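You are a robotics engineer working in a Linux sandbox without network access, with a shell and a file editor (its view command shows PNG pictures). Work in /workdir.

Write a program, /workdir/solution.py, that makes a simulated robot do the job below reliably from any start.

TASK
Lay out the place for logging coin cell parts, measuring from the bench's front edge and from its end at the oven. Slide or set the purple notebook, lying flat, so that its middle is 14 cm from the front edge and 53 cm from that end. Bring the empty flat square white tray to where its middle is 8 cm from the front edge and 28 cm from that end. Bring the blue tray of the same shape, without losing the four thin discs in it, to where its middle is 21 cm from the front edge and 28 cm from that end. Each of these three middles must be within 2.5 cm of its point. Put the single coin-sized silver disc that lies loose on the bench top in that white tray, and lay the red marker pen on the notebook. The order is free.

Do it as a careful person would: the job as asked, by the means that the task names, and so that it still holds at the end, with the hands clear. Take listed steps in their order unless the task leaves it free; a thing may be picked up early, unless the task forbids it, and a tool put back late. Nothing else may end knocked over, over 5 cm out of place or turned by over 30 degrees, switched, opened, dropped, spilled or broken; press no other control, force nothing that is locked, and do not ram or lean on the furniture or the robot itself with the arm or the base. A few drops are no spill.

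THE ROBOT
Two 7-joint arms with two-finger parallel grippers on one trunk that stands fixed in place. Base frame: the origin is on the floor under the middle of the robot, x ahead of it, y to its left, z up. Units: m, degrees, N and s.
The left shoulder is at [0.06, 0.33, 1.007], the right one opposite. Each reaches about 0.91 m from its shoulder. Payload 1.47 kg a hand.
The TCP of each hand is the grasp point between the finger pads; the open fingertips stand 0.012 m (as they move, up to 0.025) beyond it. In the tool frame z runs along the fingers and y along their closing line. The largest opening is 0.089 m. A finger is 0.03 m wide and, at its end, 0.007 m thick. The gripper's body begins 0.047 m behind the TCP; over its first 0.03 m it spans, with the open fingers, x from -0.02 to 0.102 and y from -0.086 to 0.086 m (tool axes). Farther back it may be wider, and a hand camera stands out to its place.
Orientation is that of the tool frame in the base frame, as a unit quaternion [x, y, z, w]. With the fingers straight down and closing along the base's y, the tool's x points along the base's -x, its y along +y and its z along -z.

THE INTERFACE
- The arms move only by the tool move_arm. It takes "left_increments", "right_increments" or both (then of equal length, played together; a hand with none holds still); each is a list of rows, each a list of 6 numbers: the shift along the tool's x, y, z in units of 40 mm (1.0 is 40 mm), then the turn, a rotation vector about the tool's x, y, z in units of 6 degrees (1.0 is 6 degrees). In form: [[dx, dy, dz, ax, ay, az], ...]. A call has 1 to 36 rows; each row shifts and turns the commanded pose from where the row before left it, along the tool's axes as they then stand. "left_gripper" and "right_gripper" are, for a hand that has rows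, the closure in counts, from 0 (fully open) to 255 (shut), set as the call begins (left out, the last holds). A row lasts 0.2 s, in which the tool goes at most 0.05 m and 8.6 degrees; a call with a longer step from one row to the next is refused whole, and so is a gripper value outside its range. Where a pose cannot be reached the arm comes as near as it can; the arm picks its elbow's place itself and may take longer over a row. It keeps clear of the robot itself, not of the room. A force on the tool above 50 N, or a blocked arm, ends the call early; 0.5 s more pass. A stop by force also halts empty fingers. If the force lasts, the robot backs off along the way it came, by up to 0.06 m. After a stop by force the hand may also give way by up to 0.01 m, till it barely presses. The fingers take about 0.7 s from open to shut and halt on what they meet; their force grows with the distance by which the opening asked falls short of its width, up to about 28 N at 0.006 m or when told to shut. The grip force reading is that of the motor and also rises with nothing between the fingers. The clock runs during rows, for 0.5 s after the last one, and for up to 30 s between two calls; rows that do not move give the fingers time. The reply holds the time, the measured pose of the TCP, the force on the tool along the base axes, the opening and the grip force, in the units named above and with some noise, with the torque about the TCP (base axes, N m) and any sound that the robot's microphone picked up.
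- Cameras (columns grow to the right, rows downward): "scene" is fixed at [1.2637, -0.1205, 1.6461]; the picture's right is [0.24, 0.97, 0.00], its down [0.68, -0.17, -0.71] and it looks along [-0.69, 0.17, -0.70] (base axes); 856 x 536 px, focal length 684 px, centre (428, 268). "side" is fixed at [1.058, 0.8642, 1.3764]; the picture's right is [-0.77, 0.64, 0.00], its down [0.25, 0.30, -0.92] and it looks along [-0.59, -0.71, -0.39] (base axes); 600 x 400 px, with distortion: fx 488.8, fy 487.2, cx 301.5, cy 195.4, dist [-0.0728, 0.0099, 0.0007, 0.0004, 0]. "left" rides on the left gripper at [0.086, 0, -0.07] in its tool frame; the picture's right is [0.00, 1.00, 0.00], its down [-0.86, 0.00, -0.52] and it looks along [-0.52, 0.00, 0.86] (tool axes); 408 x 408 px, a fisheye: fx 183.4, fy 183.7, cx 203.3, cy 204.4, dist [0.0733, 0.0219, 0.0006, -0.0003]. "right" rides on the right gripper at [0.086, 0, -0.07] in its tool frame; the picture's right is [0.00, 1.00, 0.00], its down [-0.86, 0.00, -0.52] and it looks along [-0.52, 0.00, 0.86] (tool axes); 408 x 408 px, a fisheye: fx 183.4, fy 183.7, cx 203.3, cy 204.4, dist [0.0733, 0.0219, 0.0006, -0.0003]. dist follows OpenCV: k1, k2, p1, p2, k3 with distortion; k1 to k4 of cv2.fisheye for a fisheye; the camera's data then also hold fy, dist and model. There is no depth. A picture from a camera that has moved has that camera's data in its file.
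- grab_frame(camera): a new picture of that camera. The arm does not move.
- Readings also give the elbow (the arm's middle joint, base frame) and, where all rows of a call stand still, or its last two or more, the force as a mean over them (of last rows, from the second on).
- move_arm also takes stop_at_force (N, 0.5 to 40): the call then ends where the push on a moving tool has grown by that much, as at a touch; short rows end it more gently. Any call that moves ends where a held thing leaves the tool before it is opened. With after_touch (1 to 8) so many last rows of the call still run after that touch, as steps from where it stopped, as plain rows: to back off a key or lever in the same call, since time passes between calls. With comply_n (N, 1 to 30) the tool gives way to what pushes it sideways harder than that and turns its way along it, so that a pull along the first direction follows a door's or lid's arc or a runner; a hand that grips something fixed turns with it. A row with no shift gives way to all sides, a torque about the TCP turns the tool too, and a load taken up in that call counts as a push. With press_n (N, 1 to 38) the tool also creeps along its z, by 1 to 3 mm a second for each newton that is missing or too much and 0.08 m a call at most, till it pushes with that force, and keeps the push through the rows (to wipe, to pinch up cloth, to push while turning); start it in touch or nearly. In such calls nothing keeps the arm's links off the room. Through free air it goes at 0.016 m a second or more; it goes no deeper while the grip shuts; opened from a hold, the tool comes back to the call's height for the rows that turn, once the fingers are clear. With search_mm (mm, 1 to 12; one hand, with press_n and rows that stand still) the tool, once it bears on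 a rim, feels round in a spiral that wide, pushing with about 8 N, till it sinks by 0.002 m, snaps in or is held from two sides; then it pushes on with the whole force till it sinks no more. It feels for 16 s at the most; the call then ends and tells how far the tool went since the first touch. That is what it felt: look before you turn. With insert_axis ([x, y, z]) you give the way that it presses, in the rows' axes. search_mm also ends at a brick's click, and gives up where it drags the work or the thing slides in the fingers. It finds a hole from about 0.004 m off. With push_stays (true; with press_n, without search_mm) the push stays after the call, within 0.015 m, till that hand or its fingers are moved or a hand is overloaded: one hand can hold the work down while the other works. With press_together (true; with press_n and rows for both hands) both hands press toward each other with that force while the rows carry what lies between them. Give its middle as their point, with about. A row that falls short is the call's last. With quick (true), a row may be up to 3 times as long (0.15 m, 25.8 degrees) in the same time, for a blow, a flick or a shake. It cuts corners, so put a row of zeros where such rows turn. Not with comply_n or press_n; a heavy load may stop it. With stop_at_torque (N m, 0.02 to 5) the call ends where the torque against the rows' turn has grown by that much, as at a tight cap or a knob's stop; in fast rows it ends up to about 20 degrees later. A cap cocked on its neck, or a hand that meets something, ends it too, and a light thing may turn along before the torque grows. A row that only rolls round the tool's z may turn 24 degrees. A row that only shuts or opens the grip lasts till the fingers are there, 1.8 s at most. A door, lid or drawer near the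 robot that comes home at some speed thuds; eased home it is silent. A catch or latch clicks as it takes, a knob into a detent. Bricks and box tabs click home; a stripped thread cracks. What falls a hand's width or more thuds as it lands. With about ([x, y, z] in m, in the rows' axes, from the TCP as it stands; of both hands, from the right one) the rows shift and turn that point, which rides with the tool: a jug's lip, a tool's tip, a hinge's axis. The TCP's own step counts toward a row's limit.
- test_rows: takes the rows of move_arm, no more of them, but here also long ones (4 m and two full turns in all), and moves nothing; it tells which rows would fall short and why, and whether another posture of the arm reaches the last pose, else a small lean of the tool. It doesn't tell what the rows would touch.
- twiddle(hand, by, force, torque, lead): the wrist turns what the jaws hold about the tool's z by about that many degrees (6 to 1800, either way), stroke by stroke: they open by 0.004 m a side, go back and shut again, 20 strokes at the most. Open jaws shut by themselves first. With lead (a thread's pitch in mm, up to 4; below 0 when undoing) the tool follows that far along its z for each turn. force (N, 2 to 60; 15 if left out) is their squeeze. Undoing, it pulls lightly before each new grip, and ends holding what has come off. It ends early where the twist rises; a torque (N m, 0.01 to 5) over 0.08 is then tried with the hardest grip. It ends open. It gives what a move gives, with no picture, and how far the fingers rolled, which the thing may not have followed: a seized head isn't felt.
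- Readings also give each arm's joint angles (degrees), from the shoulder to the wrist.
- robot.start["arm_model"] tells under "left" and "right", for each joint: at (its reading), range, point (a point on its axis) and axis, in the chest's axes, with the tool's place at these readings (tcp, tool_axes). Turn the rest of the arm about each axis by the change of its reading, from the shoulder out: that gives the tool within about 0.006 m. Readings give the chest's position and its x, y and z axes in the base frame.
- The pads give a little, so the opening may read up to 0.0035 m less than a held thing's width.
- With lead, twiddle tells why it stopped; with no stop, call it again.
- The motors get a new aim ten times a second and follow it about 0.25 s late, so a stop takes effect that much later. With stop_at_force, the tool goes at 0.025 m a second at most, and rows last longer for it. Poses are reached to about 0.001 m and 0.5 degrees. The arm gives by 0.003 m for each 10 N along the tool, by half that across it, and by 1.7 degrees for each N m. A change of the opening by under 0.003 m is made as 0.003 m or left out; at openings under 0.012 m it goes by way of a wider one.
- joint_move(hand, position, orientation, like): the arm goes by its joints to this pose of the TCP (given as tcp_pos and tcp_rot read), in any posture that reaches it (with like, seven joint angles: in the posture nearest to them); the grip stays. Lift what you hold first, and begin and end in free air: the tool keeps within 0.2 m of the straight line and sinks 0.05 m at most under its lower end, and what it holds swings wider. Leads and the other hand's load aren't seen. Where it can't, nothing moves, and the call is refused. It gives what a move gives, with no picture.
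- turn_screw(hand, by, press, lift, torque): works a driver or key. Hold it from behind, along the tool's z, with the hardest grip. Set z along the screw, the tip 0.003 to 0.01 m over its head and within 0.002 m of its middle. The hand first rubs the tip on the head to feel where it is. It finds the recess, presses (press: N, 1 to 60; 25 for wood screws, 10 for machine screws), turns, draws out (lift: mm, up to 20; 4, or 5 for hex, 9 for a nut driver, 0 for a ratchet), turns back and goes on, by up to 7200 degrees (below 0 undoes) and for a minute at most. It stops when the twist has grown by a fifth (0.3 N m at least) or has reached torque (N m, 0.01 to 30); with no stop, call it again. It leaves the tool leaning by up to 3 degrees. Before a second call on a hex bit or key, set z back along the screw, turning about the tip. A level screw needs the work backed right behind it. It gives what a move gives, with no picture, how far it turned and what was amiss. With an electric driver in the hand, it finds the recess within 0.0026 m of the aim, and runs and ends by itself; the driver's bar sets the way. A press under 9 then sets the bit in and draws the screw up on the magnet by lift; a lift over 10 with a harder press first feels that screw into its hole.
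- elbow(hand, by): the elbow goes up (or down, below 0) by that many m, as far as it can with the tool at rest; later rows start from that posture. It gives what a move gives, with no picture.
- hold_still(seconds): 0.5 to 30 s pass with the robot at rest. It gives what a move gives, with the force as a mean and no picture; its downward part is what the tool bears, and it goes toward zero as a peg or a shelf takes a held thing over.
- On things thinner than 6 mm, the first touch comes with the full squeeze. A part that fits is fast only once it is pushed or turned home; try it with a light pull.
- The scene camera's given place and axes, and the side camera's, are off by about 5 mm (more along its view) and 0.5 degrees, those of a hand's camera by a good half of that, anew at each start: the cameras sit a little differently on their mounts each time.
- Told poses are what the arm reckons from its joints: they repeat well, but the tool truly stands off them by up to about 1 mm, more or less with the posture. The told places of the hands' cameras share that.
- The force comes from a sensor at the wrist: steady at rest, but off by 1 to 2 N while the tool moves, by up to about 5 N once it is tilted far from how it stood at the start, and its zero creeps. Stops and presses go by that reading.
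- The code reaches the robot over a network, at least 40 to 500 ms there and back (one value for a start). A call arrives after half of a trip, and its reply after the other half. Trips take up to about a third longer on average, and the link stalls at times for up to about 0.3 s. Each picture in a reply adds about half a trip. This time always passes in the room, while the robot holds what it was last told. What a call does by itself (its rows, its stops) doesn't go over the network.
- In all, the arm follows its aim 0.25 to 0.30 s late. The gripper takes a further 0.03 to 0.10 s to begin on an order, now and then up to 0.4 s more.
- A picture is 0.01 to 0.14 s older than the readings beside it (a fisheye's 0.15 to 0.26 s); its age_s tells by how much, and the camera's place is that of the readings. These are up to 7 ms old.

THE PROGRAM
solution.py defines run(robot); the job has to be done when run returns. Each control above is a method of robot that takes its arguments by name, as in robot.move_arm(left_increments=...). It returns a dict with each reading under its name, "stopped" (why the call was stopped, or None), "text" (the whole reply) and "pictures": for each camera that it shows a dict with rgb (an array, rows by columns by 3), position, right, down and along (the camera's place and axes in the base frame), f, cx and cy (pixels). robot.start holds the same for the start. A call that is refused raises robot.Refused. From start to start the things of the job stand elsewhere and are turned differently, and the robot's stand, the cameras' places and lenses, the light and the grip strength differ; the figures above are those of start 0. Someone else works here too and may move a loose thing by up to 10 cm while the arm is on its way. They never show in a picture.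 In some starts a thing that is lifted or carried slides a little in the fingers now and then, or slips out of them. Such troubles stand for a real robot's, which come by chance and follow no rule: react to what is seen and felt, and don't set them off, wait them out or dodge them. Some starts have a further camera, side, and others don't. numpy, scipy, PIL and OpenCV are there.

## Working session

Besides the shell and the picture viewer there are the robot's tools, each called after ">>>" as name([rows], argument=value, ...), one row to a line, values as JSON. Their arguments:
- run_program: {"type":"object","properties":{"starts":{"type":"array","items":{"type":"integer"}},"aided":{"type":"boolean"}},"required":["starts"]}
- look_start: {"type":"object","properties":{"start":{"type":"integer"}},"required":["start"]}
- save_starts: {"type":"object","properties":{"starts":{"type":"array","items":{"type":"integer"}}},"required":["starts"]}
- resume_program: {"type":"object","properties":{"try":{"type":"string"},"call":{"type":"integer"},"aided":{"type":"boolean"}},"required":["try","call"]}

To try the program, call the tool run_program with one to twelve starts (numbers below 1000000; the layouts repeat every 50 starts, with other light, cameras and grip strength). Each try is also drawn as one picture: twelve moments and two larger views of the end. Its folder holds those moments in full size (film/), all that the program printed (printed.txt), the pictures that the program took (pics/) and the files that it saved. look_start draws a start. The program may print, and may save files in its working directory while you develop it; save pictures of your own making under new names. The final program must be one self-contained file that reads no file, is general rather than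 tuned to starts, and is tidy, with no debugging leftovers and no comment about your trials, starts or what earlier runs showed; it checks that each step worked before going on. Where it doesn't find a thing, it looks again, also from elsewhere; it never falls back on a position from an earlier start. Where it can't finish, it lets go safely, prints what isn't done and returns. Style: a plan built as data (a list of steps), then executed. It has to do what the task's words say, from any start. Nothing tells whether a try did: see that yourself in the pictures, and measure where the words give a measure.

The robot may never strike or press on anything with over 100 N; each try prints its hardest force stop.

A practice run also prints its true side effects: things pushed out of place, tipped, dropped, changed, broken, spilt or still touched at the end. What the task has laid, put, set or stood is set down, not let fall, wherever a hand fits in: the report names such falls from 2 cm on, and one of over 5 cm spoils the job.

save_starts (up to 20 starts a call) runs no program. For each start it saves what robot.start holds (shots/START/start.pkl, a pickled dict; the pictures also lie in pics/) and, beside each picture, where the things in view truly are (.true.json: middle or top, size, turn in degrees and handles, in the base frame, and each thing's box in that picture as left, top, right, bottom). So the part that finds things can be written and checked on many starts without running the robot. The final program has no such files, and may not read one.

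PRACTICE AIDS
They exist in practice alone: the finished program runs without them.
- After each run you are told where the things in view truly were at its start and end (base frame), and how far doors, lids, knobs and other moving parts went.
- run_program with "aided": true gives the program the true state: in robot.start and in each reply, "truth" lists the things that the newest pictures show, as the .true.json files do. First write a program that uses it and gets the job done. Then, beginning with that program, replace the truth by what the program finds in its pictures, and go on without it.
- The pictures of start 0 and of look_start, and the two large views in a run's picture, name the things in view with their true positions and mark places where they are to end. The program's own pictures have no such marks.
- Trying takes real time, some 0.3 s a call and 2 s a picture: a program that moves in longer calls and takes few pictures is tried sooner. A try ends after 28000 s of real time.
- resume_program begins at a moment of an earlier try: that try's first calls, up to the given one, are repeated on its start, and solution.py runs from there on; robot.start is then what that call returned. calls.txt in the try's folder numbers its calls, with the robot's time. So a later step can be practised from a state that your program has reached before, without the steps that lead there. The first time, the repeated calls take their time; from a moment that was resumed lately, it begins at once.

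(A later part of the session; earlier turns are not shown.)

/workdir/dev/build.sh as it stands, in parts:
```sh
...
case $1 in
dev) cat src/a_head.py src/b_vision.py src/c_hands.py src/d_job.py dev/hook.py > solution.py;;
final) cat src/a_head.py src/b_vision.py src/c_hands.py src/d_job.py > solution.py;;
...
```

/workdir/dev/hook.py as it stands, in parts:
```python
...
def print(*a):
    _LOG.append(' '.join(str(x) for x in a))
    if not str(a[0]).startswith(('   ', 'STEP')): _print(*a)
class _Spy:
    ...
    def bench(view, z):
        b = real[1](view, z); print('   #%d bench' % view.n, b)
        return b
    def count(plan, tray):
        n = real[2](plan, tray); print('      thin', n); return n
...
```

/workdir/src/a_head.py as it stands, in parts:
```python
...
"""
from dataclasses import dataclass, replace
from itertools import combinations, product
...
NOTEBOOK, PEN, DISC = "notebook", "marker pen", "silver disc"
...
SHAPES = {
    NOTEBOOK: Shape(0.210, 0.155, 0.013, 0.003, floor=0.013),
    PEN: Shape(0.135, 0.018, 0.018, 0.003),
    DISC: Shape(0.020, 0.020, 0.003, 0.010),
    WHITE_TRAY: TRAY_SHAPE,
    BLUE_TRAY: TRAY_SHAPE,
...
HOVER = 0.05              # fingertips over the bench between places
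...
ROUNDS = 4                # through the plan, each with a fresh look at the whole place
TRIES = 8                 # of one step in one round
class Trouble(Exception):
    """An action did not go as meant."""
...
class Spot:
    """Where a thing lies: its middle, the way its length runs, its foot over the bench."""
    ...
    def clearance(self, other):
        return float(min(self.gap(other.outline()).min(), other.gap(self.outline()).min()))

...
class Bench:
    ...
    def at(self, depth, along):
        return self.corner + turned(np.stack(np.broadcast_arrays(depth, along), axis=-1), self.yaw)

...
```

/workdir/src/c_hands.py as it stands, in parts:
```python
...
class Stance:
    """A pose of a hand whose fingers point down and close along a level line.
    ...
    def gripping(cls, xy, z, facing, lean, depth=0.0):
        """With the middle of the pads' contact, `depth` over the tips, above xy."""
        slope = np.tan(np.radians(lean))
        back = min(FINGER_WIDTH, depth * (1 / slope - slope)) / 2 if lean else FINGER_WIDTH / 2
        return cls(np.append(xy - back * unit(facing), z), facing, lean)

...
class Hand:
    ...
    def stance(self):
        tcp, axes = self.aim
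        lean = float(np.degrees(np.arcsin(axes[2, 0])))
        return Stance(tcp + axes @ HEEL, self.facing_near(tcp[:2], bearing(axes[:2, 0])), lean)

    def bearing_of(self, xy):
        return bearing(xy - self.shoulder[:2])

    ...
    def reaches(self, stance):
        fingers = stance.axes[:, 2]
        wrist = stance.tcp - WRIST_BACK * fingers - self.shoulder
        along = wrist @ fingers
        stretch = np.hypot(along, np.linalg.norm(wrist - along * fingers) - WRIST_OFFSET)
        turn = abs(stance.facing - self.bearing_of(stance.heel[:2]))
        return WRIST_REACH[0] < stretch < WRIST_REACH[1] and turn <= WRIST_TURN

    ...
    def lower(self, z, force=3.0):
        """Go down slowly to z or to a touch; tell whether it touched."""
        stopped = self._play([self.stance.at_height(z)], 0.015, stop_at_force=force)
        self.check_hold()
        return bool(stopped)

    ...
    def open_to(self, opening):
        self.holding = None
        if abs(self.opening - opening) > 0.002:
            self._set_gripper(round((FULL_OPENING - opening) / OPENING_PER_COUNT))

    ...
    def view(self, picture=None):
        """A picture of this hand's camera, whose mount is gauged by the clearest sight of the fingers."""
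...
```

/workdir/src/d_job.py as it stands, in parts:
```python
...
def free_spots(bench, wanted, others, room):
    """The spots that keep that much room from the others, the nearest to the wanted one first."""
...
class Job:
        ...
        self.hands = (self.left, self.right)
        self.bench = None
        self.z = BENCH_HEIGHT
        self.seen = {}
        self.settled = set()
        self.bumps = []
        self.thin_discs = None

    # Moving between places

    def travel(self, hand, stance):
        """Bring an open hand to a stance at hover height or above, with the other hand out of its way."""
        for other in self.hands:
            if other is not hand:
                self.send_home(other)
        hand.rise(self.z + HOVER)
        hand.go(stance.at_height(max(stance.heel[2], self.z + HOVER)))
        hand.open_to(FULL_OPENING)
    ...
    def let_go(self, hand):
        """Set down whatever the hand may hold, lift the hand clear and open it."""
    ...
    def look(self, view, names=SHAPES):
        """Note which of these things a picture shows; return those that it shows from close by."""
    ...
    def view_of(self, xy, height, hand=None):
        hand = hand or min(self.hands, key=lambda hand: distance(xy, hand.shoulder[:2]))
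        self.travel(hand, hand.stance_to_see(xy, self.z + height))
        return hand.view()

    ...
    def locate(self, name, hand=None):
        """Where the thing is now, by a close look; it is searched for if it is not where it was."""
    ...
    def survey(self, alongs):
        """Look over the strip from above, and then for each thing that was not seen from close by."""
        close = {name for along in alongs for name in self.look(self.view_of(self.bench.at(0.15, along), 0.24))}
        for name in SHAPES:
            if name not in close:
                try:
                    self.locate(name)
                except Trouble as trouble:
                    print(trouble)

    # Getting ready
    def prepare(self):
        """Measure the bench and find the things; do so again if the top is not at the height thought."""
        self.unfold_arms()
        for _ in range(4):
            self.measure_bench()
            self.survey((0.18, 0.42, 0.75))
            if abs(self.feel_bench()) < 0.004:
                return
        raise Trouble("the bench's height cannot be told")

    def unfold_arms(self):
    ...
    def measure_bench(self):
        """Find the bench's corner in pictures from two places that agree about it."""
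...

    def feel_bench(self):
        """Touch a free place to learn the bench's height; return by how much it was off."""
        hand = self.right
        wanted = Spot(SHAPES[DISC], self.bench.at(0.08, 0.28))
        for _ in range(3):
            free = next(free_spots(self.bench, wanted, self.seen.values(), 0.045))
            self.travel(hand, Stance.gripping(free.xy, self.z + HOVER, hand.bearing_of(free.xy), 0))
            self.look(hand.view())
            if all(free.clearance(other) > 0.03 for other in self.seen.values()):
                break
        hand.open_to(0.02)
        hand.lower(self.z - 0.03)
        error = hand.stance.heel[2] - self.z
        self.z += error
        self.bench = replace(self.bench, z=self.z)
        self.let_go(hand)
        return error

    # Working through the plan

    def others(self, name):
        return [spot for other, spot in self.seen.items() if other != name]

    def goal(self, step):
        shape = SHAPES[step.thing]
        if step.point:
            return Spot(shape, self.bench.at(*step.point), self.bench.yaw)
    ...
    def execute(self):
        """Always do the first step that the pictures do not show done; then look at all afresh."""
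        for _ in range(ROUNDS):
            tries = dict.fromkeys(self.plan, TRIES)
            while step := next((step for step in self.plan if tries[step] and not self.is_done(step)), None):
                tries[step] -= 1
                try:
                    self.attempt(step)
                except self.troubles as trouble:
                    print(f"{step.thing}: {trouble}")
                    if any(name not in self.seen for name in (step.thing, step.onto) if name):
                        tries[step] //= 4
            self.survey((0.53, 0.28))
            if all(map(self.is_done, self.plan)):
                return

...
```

>>> run_program(starts=[40,41,42,43,44,45,46,47,48,49])

```text
start 40: the program ran to its end; ended at 63 s after 36 calls; force stops 0; side effects: none; picture: runs/024_start40/film.png
truly, at the start (base frame, m): notebook middle [0.684, 0.55, 0.866], turned -90.0 degrees; front strip of the bench top [0.67, 0.7, 0.86], turned -90.0 degrees; cell parts tray middle [0.575, -0.163, 0.867], turned -35.0 degrees; cell parts tray middle [0.764, -0.182, 0.867], turned -11.0 degrees; coin cell can middle [0.752, 0.014, 0.861], turned 162.0 degrees; marker pen middle [0.61, 0.035, 0.869], turned -15.0 degrees; coin cell spacer middle [0.744, -0.194, 0.864], turned -11.0 degrees; coin cell spacer middle [0.75, -0.164, 0.864], turned -11.0 degrees; coin cell spacer middle [0.777, -0.201, 0.864], turned -11.0 degrees; coin cell spacer middle [0.783, -0.17, 0.864], turned -11.0 degrees
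truly, at the end (base frame, m): notebook middle [0.684, 0.55, 0.866], turned -90.0 degrees; front strip of the bench top [0.67, 0.7, 0.86], turned -90.0 degrees; cell parts tray middle [0.611, -0.094, 0.867], turned -32.0 degrees; cell parts tray middle [0.764, -0.182, 0.867], turned -11.0 degrees; coin cell can middle [0.752, 0.014, 0.861], turned 162.0 degrees; marker pen middle [0.61, 0.035, 0.869], turned -15.0 degrees; coin cell spacer middle [0.744, -0.194, 0.864], turned -11.0 degrees; coin cell spacer middle [0.75, -0.164, 0.864], turned -11.0 degrees; coin cell spacer middle [0.777, -0.201, 0.864], turned -11.0 degrees; coin cell spacer middle [0.783, -0.17, 0.864], turned -11.0 degrees
truly, parts that move: mixer cup slides from 0 (shut) to 3 (open) mm: -0 at the start, -0 to -0 on the way, -0 at the end; stirrer plate heat dial turns from 270 (shut) to 0 (open) degrees: 270 at the start, 270 to 270 on the way, 270 at the end; stirrer plate stir dial turns from 0 (shut) to 180 (open) degrees: 0 at the start, 0 to 0 on the way, 0 at the end; top bench unit drawer slides from 0 (shut) to 475 (open) mm: 0 at the start, 0 to 0 on the way, 0 at the end; pellet press power button slides from 0 (shut) to 2 (open) mm: -0 at the start, -0 to -0 on the way, -0 at the end; pellet press release button slides from 0 (shut) to 2 (open) mm: -0 at the start, -0 to -0 on the way, -0 at the end; pellet press start button slides from 0 (shut) to 2 (open) mm: -0 at the start, -0 to -0 on the way, -0 at the end; pellet press guard door turns from 0 (shut) to 115 (open) degrees: 0 at the start, 0 to 0 on the way, 0 at the end
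Giving up: Trouble('the right hand did not get where it was sent (None)')
Not done: the notebook is not in its place; the marker pen is not in its place; the white tray is not in its place; the silver disc is not in its place; the blue tray is not in its place

start 41: the program ran to its end; ended at 230 s after 135 calls; force stops 0; side effects: none; picture: runs/024_start41/film.png
truly, at the start (base frame, m): notebook middle [0.614, 0.47, 0.866], turned -90.0 degrees; front strip of the bench top [0.62, 0.7, 0.86], turned -90.0 degrees; cell parts tray middle [0.584, -0.216, 0.867], turned 159.0 degrees; cell parts tray middle [0.737, -0.216, 0.867], turned -108.0 degrees; coin cell can middle [0.742, 0.01, 0.861], turned 145.0 degrees; marker pen middle [0.538, 0.031, 0.869], turned -166.0 degrees; coin cell spacer middle [0.717, -0.227, 0.864], turned -108.0 degrees; coin cell spacer middle [0.727, -0.195, 0.864], turned -108.0 degrees; coin cell spacer middle [0.746, -0.236, 0.864], turned -108.0 degrees; coin cell spacer middle [0.756, -0.205, 0.864], turned -108.0 degrees; stirring rod middle [0.78, 0.25, 0.863], turned -88.0 degrees
truly, at the end (base frame, m): notebook middle [0.623, 0.183, 0.866], turned -93.0 degrees; front strip of the bench top [0.62, 0.7, 0.86], turned -90.0 degrees; cell parts tray middle [0.561, -0.071, 0.867], turned -180.0 degrees; cell parts tray middle [0.693, -0.071, 0.867], turned -90.0 degrees; coin cell can middle [0.56, -0.066, 0.865], turned 139.0 degrees; marker pen middle [0.627, 0.176, 0.882], turned 176.0 degrees; coin cell spacer middle [0.676, -0.087, 0.864], turned -90.0 degrees; stirring rod middle [0.78, 0.25, 0.863], turned -88.0 degrees; coin cell spacer middle [0.707, -0.087, 0.864], turned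 -90.0 degrees; coin cell spacer middle [0.676, -0.054, 0.864], turned -90.0 degrees; coin cell spacer middle [0.707, -0.054, 0.864], turned -90.0 degrees
truly, parts that move: mixer cup slides from 0 (shut) to 3 (open) mm: -0 at the start, -0 to -0 on the way, -0 at the end; stirrer plate heat dial turns from 270 (shut) to 0 (open) degrees: 270 at the start, 270 to 270 on the way, 270 at the end; stirrer plate stir dial turns from 0 (shut) to 180 (open) degrees: 0 at the start, 0 to 0 on the way, 0 at the end; top bench unit drawer slides from 0 (shut) to 475 (open) mm: 0 at the start, 0 to 0 on the way, 0 at the end; pellet press power button slides from 0 (shut) to 2 (open) mm: -0 at the start, -0 to -0 on the way, -0 at the end; pellet press release button slides from 0 (shut) to 2 (open) mm: -0 at the start, -0 to -0 on the way, -0 at the end; pellet press start button slides from 0 (shut) to 2 (open) mm: -0 at the start, -0 to -0 on the way, -0 at the end; pellet press guard door turns from 0 (shut) to 115 (open) degrees: 0 at the start, 0 to 0 on the way, 0 at the end
Done: everything is in its place.

start 42: the program ran to its end; ended at 219 s after 131 calls; force stops 0; side effects: none; picture: runs/024_start42/film.png
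truly, at the start (base frame, m): notebook middle [0.611, 0.333, 0.866], turned -90.0 degrees; front strip of the bench top [0.67, 0.65, 0.86], turned -90.0 degrees; cell parts tray middle [0.579, -0.237, 0.867], turned -161.0 degrees; cell parts tray middle [0.697, -0.256, 0.867], turned -1.0 degrees; coin cell can middle [0.782, -0.041, 0.861], turned 71.0 degrees; marker pen middle [0.633, -0.026, 0.869], turned -178.0 degrees; coin cell spacer middle [0.68, -0.241, 0.864], turned -1.0 degrees; coin cell spacer middle [0.68, -0.272, 0.864], turned -1.0 degrees; coin cell spacer middle [0.713, -0.241, 0.864], turned -1.0 degrees; coin cell spacer middle [0.713, -0.272, 0.864], turned -1.0 degrees; stirring rod middle [0.83, 0.2, 0.863], turned -88.0 degrees
truly, at the end (base frame, m): notebook middle [0.67, 0.143, 0.866], turned -81.0 degrees; front strip of the bench top [0.67, 0.65, 0.86], turned -90.0 degrees; cell parts tray middle [0.612, -0.119, 0.867], turned -180.0 degrees; cell parts tray middle [0.742, -0.117, 0.867], turned 1.0 degrees; coin cell can middle [0.61, -0.119, 0.865], turned 68.0 degrees; marker pen middle [0.675, 0.141, 0.882], turned -171.0 degrees; coin cell spacer middle [0.725, -0.134, 0.864], turned 0.0 degrees; coin cell spacer middle [0.725, -0.103, 0.864], turned 0.0 degrees; coin cell spacer middle [0.758, -0.133, 0.864], turned 1.0 degrees
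truly, parts that move: mixer cup slides from 0 (shut) to 3 (open) mm: -0 at the start, -0 to -0 on the way, -0 at the end; stirrer plate heat dial turns from 270 (shut) to 0 (open) degrees: 270 at the start, 270 to 270 on the way, 270 at the end; stirrer plate stir dial turns from 0 (shut) to 180 (open) degrees: 0 at the start, 0 to 0 on the way, 0 at the end; top bench unit drawer slides from 0 (shut) to 475 (open) mm: 0 at the start, 0 to 0 on the way, 0 at the end; pellet press power button slides from 0 (shut) to 2 (open) mm: -0 at the start, -0 to -0 on the way, -0 at the end; pellet press release button slides from 0 (shut) to 2 (open) mm: -0 at the start, -0 to -0 on the way, -0 at the end; pellet press start button slides from 0 (shut) to 2 (open) mm: -0 at the start, -0 to -0 on the way, -0 at the end; pellet press guard door turns from 0 (shut) to 115 (open) degrees: 0 at the start, 0 to 0 on the way, 0 at the end
Done: everything is in its place.

start 43: the program ran to its end; ended at 169 s after 107 calls; force stops 0; side effects: none; picture: runs/024_start43/film.png
truly, at the start (base frame, m): notebook middle [0.556, 0.206, 0.866], turned -90.0 degrees; front strip of the bench top [0.57, 0.65, 0.86], turned -90.0 degrees; cell parts tray middle [0.503, -0.218, 0.867], turned 46.0 degrees; cell parts tray middle [0.63, -0.24, 0.867], turned -90.0 degrees; coin cell can middle [0.611, -0.039, 0.861], turned -95.0 degrees; marker pen middle [0.551, -0.011, 0.869], turned -2.0 degrees; coin cell spacer middle [0.614, -0.223, 0.864], turned -90.0 degrees; coin cell spacer middle [0.614, -0.256, 0.864], turned -90.0 degrees; coin cell spacer middle [0.645, -0.223, 0.864], turned -90.0 degrees; coin cell spacer middle [0.645, -0.256, 0.864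], turned -90.0 degrees; teaspoon middle [0.74, 0.78, 0.867], turned -86.0 degrees; balance tare button middle [0.852, 0.75, 0.917], slid to -0.0 (shut 0.0, open 0.002)
truly, at the end (base frame, m): notebook middle [0.577, 0.138, 0.866], turned -86.0 degrees; front strip of the bench top [0.57, 0.65, 0.86], turned -90.0 degrees; cell parts tray middle [0.516, -0.12, 0.867], turned 90.0 degrees; cell parts tray middle [0.644, -0.121, 0.867], turned -90.0 degrees; coin cell can middle [0.514, -0.117, 0.865], turned -94.0 degrees; marker pen middle [0.581, 0.133, 0.882], turned 4.0 degrees; coin cell spacer middle [0.628, -0.137, 0.864], turned -90.0 degrees; coin cell spacer middle [0.659, -0.137, 0.864], turned -90.0 degrees; coin cell spacer middle [0.628, -0.104, 0.864], turned -90.0 degrees; coin cell spacer middle [0.659, -0.104, 0.864], turned -90.0 degrees; stirring rod middle [0.73, 0.2, 0.863], turned -88.0 degrees
truly, parts that move: balance tare button slides from 0 (shut) to 2 (open) mm: -0 at the start, -0 to -0 on the way, -0 at the end; mixer cup slides from 0 (shut) to 3 (open) mm: -0 at the start, -0 to -0 on the way, -0 at the end; stirrer plate heat dial turns from 270 (shut) to 0 (open) degrees: 270 at the start, 270 to 270 on the way, 270 at the end; stirrer plate stir dial turns from 0 (shut) to 180 (open) degrees: 0 at the start, 0 to 0 on the way, 0 at the end; top bench unit drawer slides from 0 (shut) to 475 (open) mm: 0 at the start, 0 to 0 on the way, 0 at the end; pellet press power button slides from 0 (shut) to 2 (open) mm: -0 at the start, -0 to -0 on the way, -0 at the end; pellet press release button slides from 0 (shut) to 2 (open) mm: -0 at the start, -0 to -0 on the way, -0 at the end; pellet press start button slides from 0 (shut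) to 2 (open) mm: -0 at the start, -0 to -0 on the way, -0 at the end
Done: everything is in its place.

start 44: the program ran to its end; ended at 214 s after 133 calls; force stops 0; side effects: none; picture: runs/024_start44/film.png
truly, at the start (base frame, m): notebook middle [0.539, 0.287, 0.866], turned -90.0 degrees; front strip of the bench top [0.57, 0.7, 0.86], turned -90.0 degrees; cell parts tray middle [0.47, -0.17, 0.867], turned 29.0 degrees; cell parts tray middle [0.655, -0.206, 0.867], turned -22.0 degrees; coin cell can middle [0.699, 0.009, 0.861], turned -93.0 degrees; marker pen middle [0.51, 0.035, 0.869], turned -15.0 degrees; coin cell spacer middle [0.633, -0.214, 0.864], turned -22.0 degrees; coin cell spacer middle [0.645, -0.186, 0.864], turned -22.0 degrees; coin cell spacer middle [0.664, -0.227, 0.864], turned -22.0 degrees; coin cell spacer middle [0.675, -0.198, 0.864], turned -22.0 degrees
truly, at the end (base frame, m): notebook middle [0.575, 0.187, 0.866], turned -87.0 degrees; front strip of the bench top [0.57, 0.7, 0.86], turned -90.0 degrees; cell parts tray middle [0.515, -0.071, 0.867], turned 0.0 degrees; cell parts tray middle [0.643, -0.07, 0.867], turned -1.0 degrees; coin cell can middle [0.513, -0.07, 0.865], turned -93.0 degrees; marker pen middle [0.579, 0.181, 0.882], turned 3.0 degrees; stirring rod middle [0.73, 0.25, 0.863], turned -88.0 degrees; coin cell spacer middle [0.626, -0.086, 0.864], turned 0.0 degrees; coin cell spacer middle [0.659, -0.086, 0.864], turned 0.0 degrees; coin cell spacer middle [0.626, -0.055, 0.864], turned 0.0 degrees; coin cell spacer middle [0.659, -0.055, 0.864], turned 0.0 degrees; pellet press power button middle [0.83, 0.195, 0.955], slid to -0.0 (shut 0.0, open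 0.002)
truly, parts that move: pellet press power button slides from 0 (shut) to 2 (open) mm: -0 at the start, -0 to -0 on the way, -0 at the end; stirrer plate stir dial turns from 0 (shut) to 180 (open) degrees: 0 at the start, 0 to 0 on the way, 0 at the end; stirrer plate heat dial turns from 270 (shut) to 0 (open) degrees: 270 at the start, 270 to 270 on the way, 270 at the end; mixer cup slides from 0 (shut) to 3 (open) mm: -0 at the start, -0 to -0 on the way, -0 at the end; top bench unit drawer slides from 0 (shut) to 475 (open) mm: 0 at the start, 0 to 0 on the way, 0 at the end; pellet press release button slides from 0 (shut) to 2 (open) mm: -0 at the start, -0 to -0 on the way, -0 at the end; pellet press start button slides from 0 (shut) to 2 (open) mm: -0 at the start, -0 to -0 on the way, -0 at the end; pellet press guard door turns from 0 (shut) to 115 (open) degrees: 0 at the start, 0 to 0 on the way, 0 at the end
notebook: the notebook is not squarely under the fingers
Done: everything is in its place.

start 45: the program ran to its end; ended at 245 s after 142 calls; force stops 0; side effects: none; picture: runs/024_start45/film.png
truly, at the start (base frame, m): notebook middle [0.6, 0.545, 0.866], turned -90.0 degrees; front strip of the bench top [0.62, 0.65, 0.86], turned -90.0 degrees; cell parts tray middle [0.56, -0.263, 0.867], turned -5.0 degrees; cell parts tray middle [0.68, -0.24, 0.867], turned -90.0 degrees; coin cell can middle [0.738, -0.001, 0.861], turned 133.0 degrees; marker pen middle [0.607, -0.048, 0.869], turned -177.0 degrees
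truly, at the end (base frame, m): notebook middle [0.624, 0.143, 0.866], turned -89.0 degrees; front strip of the bench top [0.62, 0.65, 0.86], turned -90.0 degrees; cell parts tray middle [0.561, -0.118, 0.867], turned 0.0 degrees; cell parts tray middle [0.692, -0.118, 0.867], turned -90.0 degrees; coin cell can middle [0.559, -0.118, 0.865], turned 141.0 degrees; marker pen middle [0.629, 0.139, 0.882], turned -179.0 degrees; coin cell spacer middle [0.676, -0.134, 0.864], turned -90.0 degrees; coin cell spacer middle [0.676, -0.101, 0.864], turned -90.0 degrees; coin cell spacer middle [0.707, -0.134, 0.864], turned -90.0 degrees; coin cell spacer middle [0.707, -0.101, 0.864], turned -90.0 degrees; stirring rod middle [0.78, 0.2, 0.863], turned -88.0 degrees
truly, parts that move: mixer cup slides from 0 (shut) to 3 (open) mm: -0 at the start, -0 to -0 on the way, -0 at the end; stirrer plate stir dial turns from 0 (shut) to 180 (open) degrees: 0 at the start, 0 to 0 on the way, 0 at the end; stirrer plate heat dial turns from 270 (shut) to 0 (open) degrees: 270 at the start, 270 to 270 on the way, 270 at the end; top bench unit drawer slides from 0 (shut) to 475 (open) mm: 0 at the start, 0 to 0 on the way, 0 at the end; pellet press power button slides from 0 (shut) to 2 (open) mm: -0 at the start, -0 to -0 on the way, -0 at the end; pellet press release button slides from 0 (shut) to 2 (open) mm: -0 at the start, -0 to -0 on the way, -0 at the end; pellet press start button slides from 0 (shut) to 2 (open) mm: -0 at the start, -0 to -0 on the way, -0 at the end; pellet press guard door turns from 0 (shut) to 115 (open) degrees: 0 at the start, 0 to 0 on the way, 0 at the end
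Done: everything is in its place.

start 46: the program ran to its end; ended at 214 s after 134 calls; force stops 0; side effects: none; picture: runs/024_start46/film.png
truly, at the start (base frame, m): notebook middle [0.72, 0.398, 0.866], turned -90.0 degrees; front strip of the bench top [0.62, 0.6, 0.86], turned -90.0 degrees; cell parts tray middle [0.529, -0.255, 0.867], turned -77.0 degrees; cell parts tray middle [0.745, -0.255, 0.867], turned -9.0 degrees; coin cell can middle [0.717, -0.098, 0.861], turned 108.0 degrees; marker pen middle [0.56, -0.065, 0.869], turned -15.0 degrees
truly, at the end (base frame, m): notebook middle [0.628, 0.086, 0.866], turned -85.0 degrees; front strip of the bench top [0.62, 0.6, 0.86], turned -90.0 degrees; cell parts tray middle [0.56, -0.17, 0.867], turned -89.0 degrees; cell parts tray middle [0.691, -0.169, 0.867], turned 0.0 degrees; coin cell can middle [0.558, -0.172, 0.865], turned 106.0 degrees; marker pen middle [0.633, 0.083, 0.882], turned 5.0 degrees; coin cell spacer middle [0.673, -0.184, 0.864], turned -1.0 degrees; coin cell spacer middle [0.674, -0.153, 0.864], turned -1.0 degrees; coin cell spacer middle [0.706, -0.185, 0.864], turned -1.0 degrees; coin cell spacer middle [0.707, -0.154, 0.864], turned -1.0 degrees; stirring rod middle [0.78, 0.15, 0.863], turned -88.0 degrees
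truly, parts that move: mixer cup slides from 0 (shut) to 3 (open) mm: -0 at the start, -0 to -0 on the way, -0 at the end; top bench unit drawer slides from 0 (shut) to 475 (open) mm: 0 at the start, 0 to 0 on the way, 0 at the end; stirrer plate heat dial turns from 270 (shut) to 0 (open) degrees: 270 at the start, 270 to 270 on the way, 270 at the end; stirrer plate stir dial turns from 0 (shut) to 180 (open) degrees: 0 at the start, 0 to 0 on the way, 0 at the end; pellet press power button slides from 0 (shut) to 2 (open) mm: -0 at the start, -0 to -0 on the way, -0 at the end; pellet press release button slides from 0 (shut) to 2 (open) mm: -0 at the start, -0 to -0 on the way, -0 at the end; pellet press start button slides from 0 (shut) to 2 (open) mm: -0 at the start, -0 to -0 on the way, -0 at the end; pellet press guard door turns from 0 (shut) to 115 (open) degrees: 0 at the start, 0 to 0 on the way, 0 at the end
Done: everything is in its place.

start 47: the program ran to its end; ended at 329 s after 195 calls; force stops 0; side effects: none; picture: runs/024_start47/film.png
truly, at the start (base frame, m): notebook middle [0.734, 0.436, 0.866], turned -90.0 degrees; front strip of the bench top [0.67, 0.65, 0.86], turned -90.0 degrees; cell parts tray middle [0.566, -0.229, 0.867], turned -171.0 degrees; cell parts tray middle [0.696, -0.254, 0.867], turned 7.0 degrees; coin cell can middle [0.707, -0.024, 0.861], turned 64.0 degrees; marker pen middle [0.611, -0.021, 0.869], turned -160.0 degrees; coin cell spacer middle [0.677, -0.241, 0.864], turned 7.0 degrees; coin cell spacer middle [0.681, -0.272, 0.864], turned 7.0 degrees
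truly, at the end (base frame, m): notebook middle [0.676, 0.138, 0.866], turned -90.0 degrees; front strip of the bench top [0.67, 0.65, 0.86], turned -90.0 degrees; cell parts tray middle [0.612, -0.117, 0.867], turned -180.0 degrees; cell parts tray middle [0.74, -0.117, 0.867], turned 0.0 degrees; coin cell can middle [0.611, -0.115, 0.865], turned 72.0 degrees; marker pen middle [0.68, 0.139, 0.882], turned 179.0 degrees; coin cell spacer middle [0.723, -0.133, 0.864], turned 0.0 degrees; coin cell spacer middle [0.723, -0.102, 0.864], turned 0.0 degrees; coin cell spacer middle [0.756, -0.132, 0.864], turned 0.0 degrees
truly, parts that move: mixer cup slides from 0 (shut) to 3 (open) mm: -0 at the start, -0 to -0 on the way, -0 at the end; stirrer plate heat dial turns from 270 (shut) to 0 (open) degrees: 270 at the start, 270 to 270 on the way, 270 at the end; stirrer plate stir dial turns from 0 (shut) to 180 (open) degrees: 0 at the start, 0 to 0 on the way, 0 at the end; top bench unit drawer slides from 0 (shut) to 475 (open) mm: 0 at the start, 0 to 0 on the way, 0 at the end; pellet press power button slides from 0 (shut) to 2 (open) mm: -0 at the start, -0 to -0 on the way, -0 at the end; pellet press release button slides from 0 (shut) to 2 (open) mm: -0 at the start, -0 to -0 on the way, -0 at the end; pellet press start button slides from 0 (shut) to 2 (open) mm: -0 at the start, -0 to -0 on the way, -0 at the end; pellet press guard door turns from 0 (shut) to 115 (open) degrees: 0 at the start, 0 to 0 on the way, 0 at the end
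white tray: the right hand has no proper hold (opening 0.0000 m)
white tray: the right hand has no proper hold (opening 0.0000 m)
Done: everything is in its place.

start 48: the program ran to its end; ended at 254 s after 146 calls; force stops 0; side effects: none; picture: runs/024_start48/film.png
truly, at the start (base frame, m): notebook middle [0.605, 0.312, 0.866], turned -90.0 degrees; front strip of the bench top [0.57, 0.6, 0.86], turned -90.0 degrees; cell parts tray middle [0.485, -0.307, 0.867], turned -107.0 degrees; cell parts tray middle [0.662, -0.337, 0.867], turned -77.0 degrees; coin cell can middle [0.574, -0.266, 0.861], turned -2.0 degrees; marker pen middle [0.554, -0.061, 0.869], turned 5.0 degrees; coin cell spacer middle [0.642, -0.324, 0.864], turned -77.0 degrees; coin cell spacer middle [0.65, -0.356, 0.864], turned -77.0 degrees; coin cell spacer middle [0.673, -0.317, 0.864], turned -77.0 degrees; coin cell spacer middle [0.68, -0.349, 0.864], turned -77.0 degrees
truly, at the end (base frame, m): notebook middle [0.572, 0.088, 0.866], turned -89.0 degrees; front strip of the bench top [0.57, 0.6, 0.86], turned -90.0 degrees; cell parts tray middle [0.511, -0.167, 0.867], turned -90.0 degrees; cell parts tray middle [0.642, -0.163, 0.867], turned -89.0 degrees; coin cell can middle [0.511, -0.167, 0.865], turned -2.0 degrees; marker pen middle [0.574, 0.088, 0.882], turned 1.0 degrees; coin cell spacer middle [0.626, -0.18, 0.864], turned -90.0 degrees; coin cell spacer middle [0.626, -0.147, 0.864], turned -90.0 degrees; coin cell spacer middle [0.658, -0.18, 0.864], turned -90.0 degrees; coin cell spacer middle [0.658, -0.147, 0.864], turned -90.0 degrees; stirring rod middle [0.73, 0.15, 0.863], turned -88.0 degrees
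truly, parts that move: mixer cup slides from 0 (shut) to 3 (open) mm: -0 at the start, -0 to -0 on the way, -0 at the end; stirrer plate heat dial turns from 270 (shut) to 0 (open) degrees: 270 at the start, 270 to 270 on the way, 270 at the end; top bench unit drawer slides from 0 (shut) to 475 (open) mm: 0 at the start, 0 to 0 on the way, 0 at the end; stirrer plate stir dial turns from 0 (shut) to 180 (open) degrees: 0 at the start, 0 to 0 on the way, 0 at the end; pellet press power button slides from 0 (shut) to 2 (open) mm: -0 at the start, -0 to -0 on the way, -0 at the end; pellet press release button slides from 0 (shut) to 2 (open) mm: -0 at the start, -0 to -0 on the way, -0 at the end; pellet press start button slides from 0 (shut) to 2 (open) mm: -0 at the start, -0 to -0 on the way, -0 at the end; pellet press guard door turns from 0 (shut) to 115 (open) degrees: 0 at the start, 0 to 0 on the way, 0 at the end
blue tray: the right hand has no proper hold (opening 0.0000 m)
Done: everything is in its place.

start 49: the program ran to its end; ended at 217 s after 135 calls; force stops 0; side effects: none; picture: runs/024_start49/film.png
truly, at the start (base frame, m): notebook middle [0.606, 0.465, 0.866], turned -90.0 degrees; front strip of the bench top [0.67, 0.65, 0.86], turned -90.0 degrees; cell parts tray middle [0.575, -0.242, 0.867], turned 108.0 degrees; cell parts tray middle [0.736, -0.275, 0.867], turned 24.0 degrees; coin cell can middle [0.791, -0.036, 0.861], turned 114.0 degrees; marker pen middle [0.649, -0.017, 0.869], turned -7.0 degrees; coin cell spacer middle [0.727, -0.297, 0.864], turned 24.0 degrees; coin cell spacer middle [0.744, -0.255, 0.864], turned 24.0 degrees; coin cell spacer middle [0.757, -0.283, 0.864], turned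 24.0 degrees
truly, at the end (base frame, m): notebook middle [0.674, 0.138, 0.866], turned -83.0 degrees; front strip of the bench top [0.67, 0.65, 0.86], turned -90.0 degrees; cell parts tray middle [0.611, -0.118, 0.867], turned 90.0 degrees; cell parts tray middle [0.743, -0.118, 0.867], turned 90.0 degrees; coin cell can middle [0.596, -0.12, 0.865], turned 116.0 degrees; marker pen middle [0.677, 0.132, 0.882], turned 7.0 degrees; coin cell spacer middle [0.727, -0.135, 0.864], turned 90.0 degrees; coin cell spacer middle [0.727, -0.102, 0.864], turned 90.0 degrees; coin cell spacer middle [0.758, -0.135, 0.864], turned 90.0 degrees
truly, parts that move: mixer cup slides from 0 (shut) to 3 (open) mm: -0 at the start, -0 to -0 on the way, -0 at the end; stirrer plate heat dial turns from 270 (shut) to 0 (open) degrees: 270 at the start, 270 to 270 on the way, 270 at the end; stirrer plate stir dial turns from 0 (shut) to 180 (open) degrees: 0 at the start, 0 to 0 on the way, 0 at the end; top bench unit drawer slides from 0 (shut) to 475 (open) mm: 0 at the start, 0 to 0 on the way, 0 at the end; pellet press power button slides from 0 (shut) to 2 (open) mm: -0 at the start, -0 to -0 on the way, -0 at the end; pellet press release button slides from 0 (shut) to 2 (open) mm: -0 at the start, -0 to -0 on the way, -0 at the end; pellet press start button slides from 0 (shut) to 2 (open) mm: -0 at the start, -0 to -0 on the way, -0 at the end; pellet press guard door turns from 0 (shut) to 115 (open) degrees: 0 at the start, 0 to 0 on the way, 0 at the end
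white tray: the white tray is not where it was last seen
Done: everything is in its place.
```

View /workdir/runs/024_start40/film.png

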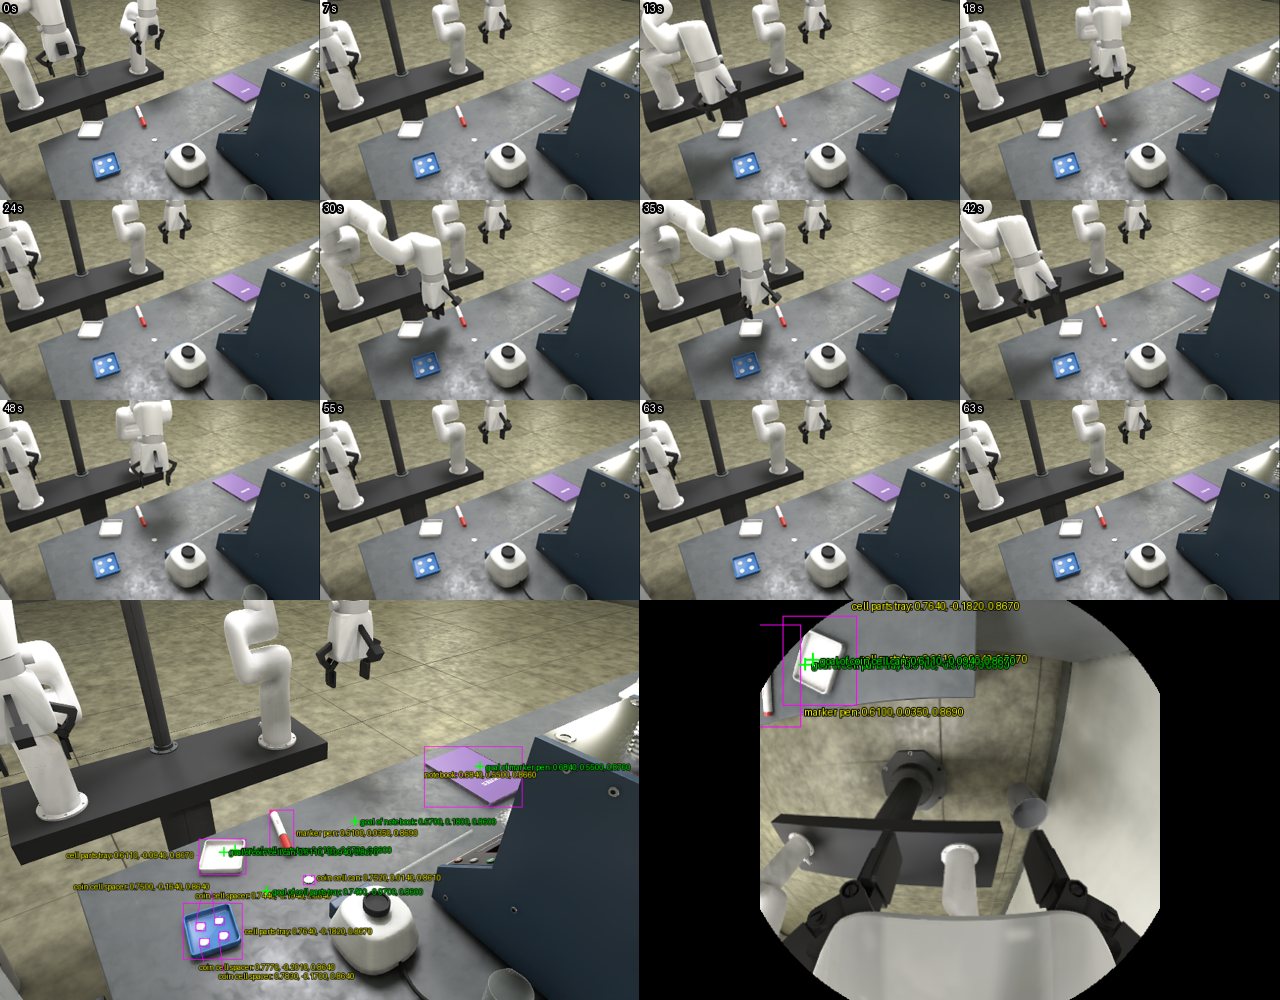

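```bash
cd /workdir; cp solution.py /tmp/final_v2.py; cat runs/024_start40/calls.txt | tr '\n' ';'; ls runs/024_start40/pics/*.png
```

```text
1 3.6 s joint_move;2 7.2 s joint_move;3 8.6 s move_arm;4 8.7 s grab_frame;5 10.0 s move_arm;6 10.1 s grab_frame;7 13.4 s move_arm;8 13.5 s grab_frame;9 15.9 s move_arm;10 18.5 s move_arm;11 18.6 s grab_frame;12 21.4 s move_arm;13 21.5 s grab_frame;14 24.1 s move_arm;15 26.8 s move_arm;16 26.8 s grab_frame;17 29.5 s move_arm;18 32.9 s move_arm;19 34.1 s move_arm;20 35.3 s move_arm;21 37.1 s move_arm;22 37.2 s grab_frame;23 38.4 s move_arm;24 38.5 s grab_frame;25 41.5 s move_arm;26 41.6 s grab_frame;27 44.9 s move_arm;28 48.1 s move_arm;29 48.1 s grab_frame;30 51.7 s move_arm;31 51.8 s grab_frame;32 55.2 s move_arm;33 58.3 s move_arm;34 59.1 s move_arm;35 59.9 s move_arm;36 62.7 s move_arm;runs/024_start40/pics/000_left.png
runs/024_start40/pics/000_right.png
runs/024_start40/pics/000_scene.png
runs/024_start40/pics/000_side.png
runs/024_start40/pics/005_right.png
runs/024_start40/pics/007_right.png
runs/024_start40/pics/010_right.png
runs/024_start40/pics/014_left.png
runs/024_start40/pics/016_left.png
runs/024_start40/pics/020_right.png
runs/024_start40/pics/028_right.png
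runs/024_start40/pics/030_right.png
runs/024_start40/pics/033_right.png
runs/024_start40/pics/037_left.png
runs/024_start40/pics/039_left.png
```

```bash
cd /workdir; cat > solution.py <<'E'
def run(robot):
    print({k: v for k, v in robot.start.items() if k.startswith(("right_tcp", "right_joint", "stopped", "time"))})
E
```

```text
(no output)
```

>>> resume_program(try="024_start40", call=18, aided=true)

```text
start 40: the program ran to its end; ended at 33 s after 0 calls; force stops 0; side effects: parts tray1 is still touched; picture: runs/025_start40/film.png
truly, at the start (base frame, m): notebook middle [0.684, 0.55, 0.866], turned -90.0 degrees; front strip of the bench top [0.67, 0.7, 0.86], turned -90.0 degrees; cell parts tray middle [0.575, -0.163, 0.867], turned -35.0 degrees; cell parts tray middle [0.764, -0.182, 0.867], turned -11.0 degrees; coin cell can middle [0.752, 0.014, 0.861], turned 162.0 degrees; marker pen middle [0.61, 0.035, 0.869], turned -15.0 degrees; coin cell spacer middle [0.744, -0.194, 0.864], turned -11.0 degrees; coin cell spacer middle [0.75, -0.164, 0.864], turned -11.0 degrees; coin cell spacer middle [0.777, -0.201, 0.864], turned -11.0 degrees; coin cell spacer middle [0.783, -0.17, 0.864], turned -11.0 degrees
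truly, at the end (base frame, m): notebook middle [0.684, 0.55, 0.866], turned -90.0 degrees; front strip of the bench top [0.67, 0.7, 0.86], turned -90.0 degrees; cell parts tray middle [0.611, -0.094, 0.867], turned -32.0 degrees; cell parts tray middle [0.764, -0.182, 0.867], turned -11.0 degrees; coin cell can middle [0.752, 0.014, 0.861], turned 162.0 degrees; marker pen middle [0.61, 0.035, 0.869], turned -15.0 degrees; coin cell spacer middle [0.75, -0.164, 0.864], turned -11.0 degrees; coin cell spacer middle [0.744, -0.194, 0.864], turned -11.0 degrees; coin cell spacer middle [0.783, -0.17, 0.864], turned -11.0 degrees; coin cell spacer middle [0.777, -0.201, 0.864], turned -11.0 degrees; top bench unit drawer middle [0.8, 0.0, 0.688], slid to 0.0 (shut 0.0, open 0.475); vortex mixer middle [0.917, 0.03, 0.897], turned -90.0 degrees; mixer cup middle [0.92, 0.03, 0.942], slid to -0.0 (shut 0.0, open 0.003); stirring rod middle [0.83, 0.25, 0.863], turned -88.0 degrees; second bench unit drawer middle [0.8, 0.0, 0.566], slid to 0.0 (shut 0.0, open 0.475); stirrer plate heat dial middle [0.993, -0.165, 0.91], turned to 270.0 degrees (shut 270.0, open 0.0)
truly, parts that move: mixer cup slides from 0 (shut) to 3 (open) mm: -0 at the start, -0 to -0 on the way, -0 at the end; stirrer plate heat dial turns from 270 (shut) to 0 (open) degrees: 270 at the start, 270 to 270 on the way, 270 at the end; stirrer plate stir dial turns from 0 (shut) to 180 (open) degrees: 0 at the start, 0 to 0 on the way, 0 at the end; top bench unit drawer slides from 0 (shut) to 475 (open) mm: 0 at the start, 0 to 0 on the way, 0 at the end; pellet press power button slides from 0 (shut) to 2 (open) mm: -0 at the start, -0 to -0 on the way, -0 at the end; pellet press release button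 slides from 0 (shut) to 2 (open) mm: -0 at the start, -0 to -0 on the way, -0 at the end; pellet press start button slides from 0 (shut) to 2 (open) mm: -0 at the start, -0 to -0 on the way, -0 at the end; pellet press guard door turns from 0 (shut) to 115 (open) degrees: 0 at the start, 0 to 0 on the way, 0 at the end
{'stopped': "stopped in row 14 (right hand): the force on the tool changed by as much as was asked; the commanded pose now lies on the row's line, as far along as the tool got", 'time_s': 32.9, 'right_tcp_pos': [0.6113, -0.0583, 0.8994], 'right_tcp_rot': [0.974, 0.226, -0.001, -0.001], 'right_joint angles': [16.5, 32.1, 12.7, 84.9, -7.4, 63.9, 4.5], 'stopped in row 14 (right hand)': "the force on the tool changed by as much as was asked; the commanded pose now lies on the row's line, as far along as the tool got"}
```

>>> resume_program(try="024_start40", call=35, aided=true)

```text
start 40: the program ran to its end; ended at 60 s after 0 calls; force stops 0; side effects: none; picture: runs/026_start40/film.png
truly, at the start (base frame, m): notebook middle [0.684, 0.55, 0.866], turned -90.0 degrees; front strip of the bench top [0.67, 0.7, 0.86], turned -90.0 degrees; cell parts tray middle [0.575, -0.163, 0.867], turned -35.0 degrees; cell parts tray middle [0.764, -0.182, 0.867], turned -11.0 degrees; coin cell can middle [0.752, 0.014, 0.861], turned 162.0 degrees; marker pen middle [0.61, 0.035, 0.869], turned -15.0 degrees; coin cell spacer middle [0.744, -0.194, 0.864], turned -11.0 degrees; coin cell spacer middle [0.75, -0.164, 0.864], turned -11.0 degrees; coin cell spacer middle [0.777, -0.201, 0.864], turned -11.0 degrees; coin cell spacer middle [0.783, -0.17, 0.864], turned -11.0 degrees
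truly, at the end (base frame, m): notebook middle [0.684, 0.55, 0.866], turned -90.0 degrees; front strip of the bench top [0.67, 0.7, 0.86], turned -90.0 degrees; cell parts tray middle [0.611, -0.094, 0.867], turned -32.0 degrees; cell parts tray middle [0.764, -0.182, 0.867], turned -11.0 degrees; coin cell can middle [0.752, 0.014, 0.861], turned 162.0 degrees; marker pen middle [0.61, 0.035, 0.869], turned -15.0 degrees; coin cell spacer middle [0.75, -0.164, 0.864], turned -11.0 degrees; coin cell spacer middle [0.783, -0.17, 0.864], turned -11.0 degrees; coin cell spacer middle [0.744, -0.194, 0.864], turned -11.0 degrees; coin cell spacer middle [0.777, -0.201, 0.864], turned -11.0 degrees; mixer cup middle [0.92, 0.03, 0.942], slid to -0.0 (shut 0.0, open 0.003); vortex mixer middle [0.917, 0.03, 0.897], turned -90.0 degrees; stirrer plate heat dial middle [0.993, -0.165, 0.91], turned to 270.0 degrees (shut 270.0, open 0.0); stirrer plate stir dial middle [0.993, -0.255, 0.91], turned to 0.0 degrees (shut 0.0, open 180.0); pellet press power button middle [0.93, 0.195, 0.955], slid to -0.0 (shut 0.0, open 0.002); stirring rod middle [0.83, 0.25, 0.863], turned -88.0 degrees
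truly, parts that move: mixer cup slides from 0 (shut) to 3 (open) mm: -0 at the start, -0 to -0 on the way, -0 at the end; stirrer plate heat dial turns from 270 (shut) to 0 (open) degrees: 270 at the start, 270 to 270 on the way, 270 at the end; pellet press power button slides from 0 (shut) to 2 (open) mm: -0 at the start, -0 to -0 on the way, -0 at the end; stirrer plate stir dial turns from 0 (shut) to 180 (open) degrees: 0 at the start, 0 to 0 on the way, 0 at the end; pellet press release button slides from 0 (shut) to 2 (open) mm: -0 at the start, -0 to -0 on the way, -0 at the end; pellet press start button slides from 0 (shut) to 2 (open) mm: -0 at the start, -0 to -0 on the way, -0 at the end; pellet press guard door turns from 0 (shut) to 115 (open) degrees: 0 at the start, 0 to 0 on the way, 0 at the end
{'stopped': None, 'time_s': 59.9, 'right_tcp_pos': [0.7112, -0.0889, 0.958], 'right_tcp_rot': [0.986, 0.17, 0.001, 0.0], 'right_joint angles': [18.4, 61.4, 8.8, 24.4, -7.7, 94.3, 2.5]}
```

```bash
cd /workdir; python3 - <<'E'
p='src/a_head.py'
s=open(p).read()
s=s.replace('from dataclasses import','from contextlib import contextmanager\nfrom dataclasses import')
open(p,'w').write(s)
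p='src/d_job.py'
s=open(p).read()
def rep(old,new):
    global s
    assert s.count(old)==1,old
    s=s.replace(old,new)
rep('''    # Moving between places
''','''    @contextmanager
    def carrying_on(self):
        """If something goes wrong in the block, tell it, free the hands and go on after the block."""
        try:
            yield
        except self.troubles as trouble:
            print(trouble)
            for hand in self.hands:
                self.let_go(hand)

    # Moving between places
''')
rep('''        close = {name for along in alongs for name in self.look(self.view_of(self.bench.at(0.15, along), 0.24))}
        for name in SHAPES:
            if name not in close:
                try:
                    self.locate(name)
                except Trouble as trouble:
                    print(trouble)
''','''        close = {}
        for along in alongs:
            with self.carrying_on():
                close.update(self.look(self.view_of(self.bench.at(0.15, along), 0.24)))
        for name in SHAPES:
            if name not in close:
                with self.carrying_on():
                    self.locate(name)
''')
rep('''        for _ in range(4):
            self.measure_bench()
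            self.survey((0.18, 0.42, 0.75))
            if abs(self.feel_bench()) < 0.004:
                return
        raise Trouble("the bench's height cannot be told")
''','''        for _ in range(ROUNDS):
            with self.carrying_on():
                self.measure_bench()
                self.survey((0.18, 0.42, 0.75))
                thought, self.z = self.z, self.feel_bench()
                self.bench = replace(self.bench, z=self.z)
                if abs(self.z - thought) < 0.004:
                    return
        raise Trouble("the bench cannot be measured")
''')
a=s.index('    def feel_bench(self):'); b=s.index('    # Working through the plan')
s=s[:a]+'''    def feel_bench(self):
        """The bench's height, by a touch at a place that is seen to be free both before and after it."""
        hand, wanted = self.right, Spot(SHAPES[DISC], self.bench.at(0.08, 0.28))

        def over(spot):
            return Stance.gripping(spot.xy, self.z + HOVER, hand.bearing_of(spot.xy), 0)

        def is_free(spot):
            self.travel(hand, over(spot))
            self.look(hand.view())
            return all(spot.clearance(other) > 0.02 for other in self.seen.values())

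        for _ in range(TRIES):
            place = next(spot for spot in free_spots(self.bench, wanted, self.seen.values(), 0.045)
                         if hand.reaches(over(spot)))
            if is_free(place):
                hand.open_to(0.02)
                hand.lower(self.z - 0.03)
                felt = hand.stance.heel[2]
                if is_free(place):
                    return felt
        raise Trouble("no place on the bench stays free")

'''+s[b:]
open(p,'w').write(s)
E
sed -n '/^class Job/,/# Looking/p;/    def attempt/,/    def clear/p;/# Ending/,$p' src/d_job.py
```

```text
class Job:
    """What is known of the bench and the things, and the actions that a plan is made of."""

    def __init__(self, robot, plan):
        self.robot, self.plan = robot, plan
        self.troubles = (Trouble, robot.Refused)
        self.left, self.right = Hand(robot, "left"), Hand(robot, "right")
        self.hands = (self.left, self.right)
        self.bench = None
        self.z = BENCH_HEIGHT
        self.seen = {}
        self.settled = set()
        self.bumps = []
        self.thin_discs = None

    @contextmanager
    def carrying_on(self):
        """If something goes wrong in the block, tell it, free the hands and go on after the block."""
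        try:
            yield
        except self.troubles as trouble:
            print(trouble)
            for hand in self.hands:
                self.let_go(hand)

    # Moving between places

    def travel(self, hand, stance):
        """Bring an open hand to a stance at hover height or above, with the other hand out of its way."""
        for other in self.hands:
            if other is not hand:
                self.send_home(other)
        hand.rise(self.z + HOVER)
        hand.go(stance.at_height(max(stance.heel[2], self.z + HOVER)))
        hand.open_to(FULL_OPENING)

    def send_home(self, hand):
        if distance(hand.stance.heel, hand.home.heel) > 0.02:
            hand.rise(self.z + HOVER)
            hand.go(hand.home)

    def let_go(self, hand):
        """Set down whatever the hand may hold, lift the hand clear and open it."""
        grip, hand.holding = hand.holding, None
        if grip and hand.opening >= grip.held[0]:
            hand.lower(self.z + grip.tips - 0.004)
            hand.open_to(min(FULL_OPENING, max(grip.release, hand.opening + 0.008)))
        hand.rise(self.z + HOVER)
        hand.open_to(FULL_OPENING)

    # Looking
    def attempt(self, step):
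        """Do a step once. If that goes wrong, let go and see where the thing has got to."""
        for name in (step.thing, step.onto):
            if name and name not in self.seen:
                self.locate(name)
        try:
            {"slide": self.slide, "carry": self.carry}[step.action](step)
        except self.troubles as trouble:
            print(f"{step.thing}: {trouble}")
            for hand in self.hands:
                self.let_go(hand)
            if step.thing in self.seen:
                self.locate(step.thing)

    def clear(self, name, area):
    # Ending

    def finish(self):
        for hand in self.hands:
            try:
                self.let_go(hand)
                self.send_home(hand)
            except self.troubles as trouble:
                print(trouble)

    def report(self):
        faults = [f"the {step.thing} is not in its place" for step in self.plan if not self.is_done(step)]
        if self.thin_discs not in (None, THIN_DISCS):
            faults.append(f"{self.thin_discs} of {THIN_DISCS} thin discs are seen in the {BLUE_TRAY}")
        print("Not done: " + "; ".join(faults) if faults else "Done: everything is in its place.")


def run(robot):
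    job = Job(robot, PLAN)
    try:
        job.prepare()
        job.execute()
    except Exception as error:    # whatever went wrong, the hands have to let go
        print(f"Giving up: {error!r}")
    job.finish()
    job.report()
```

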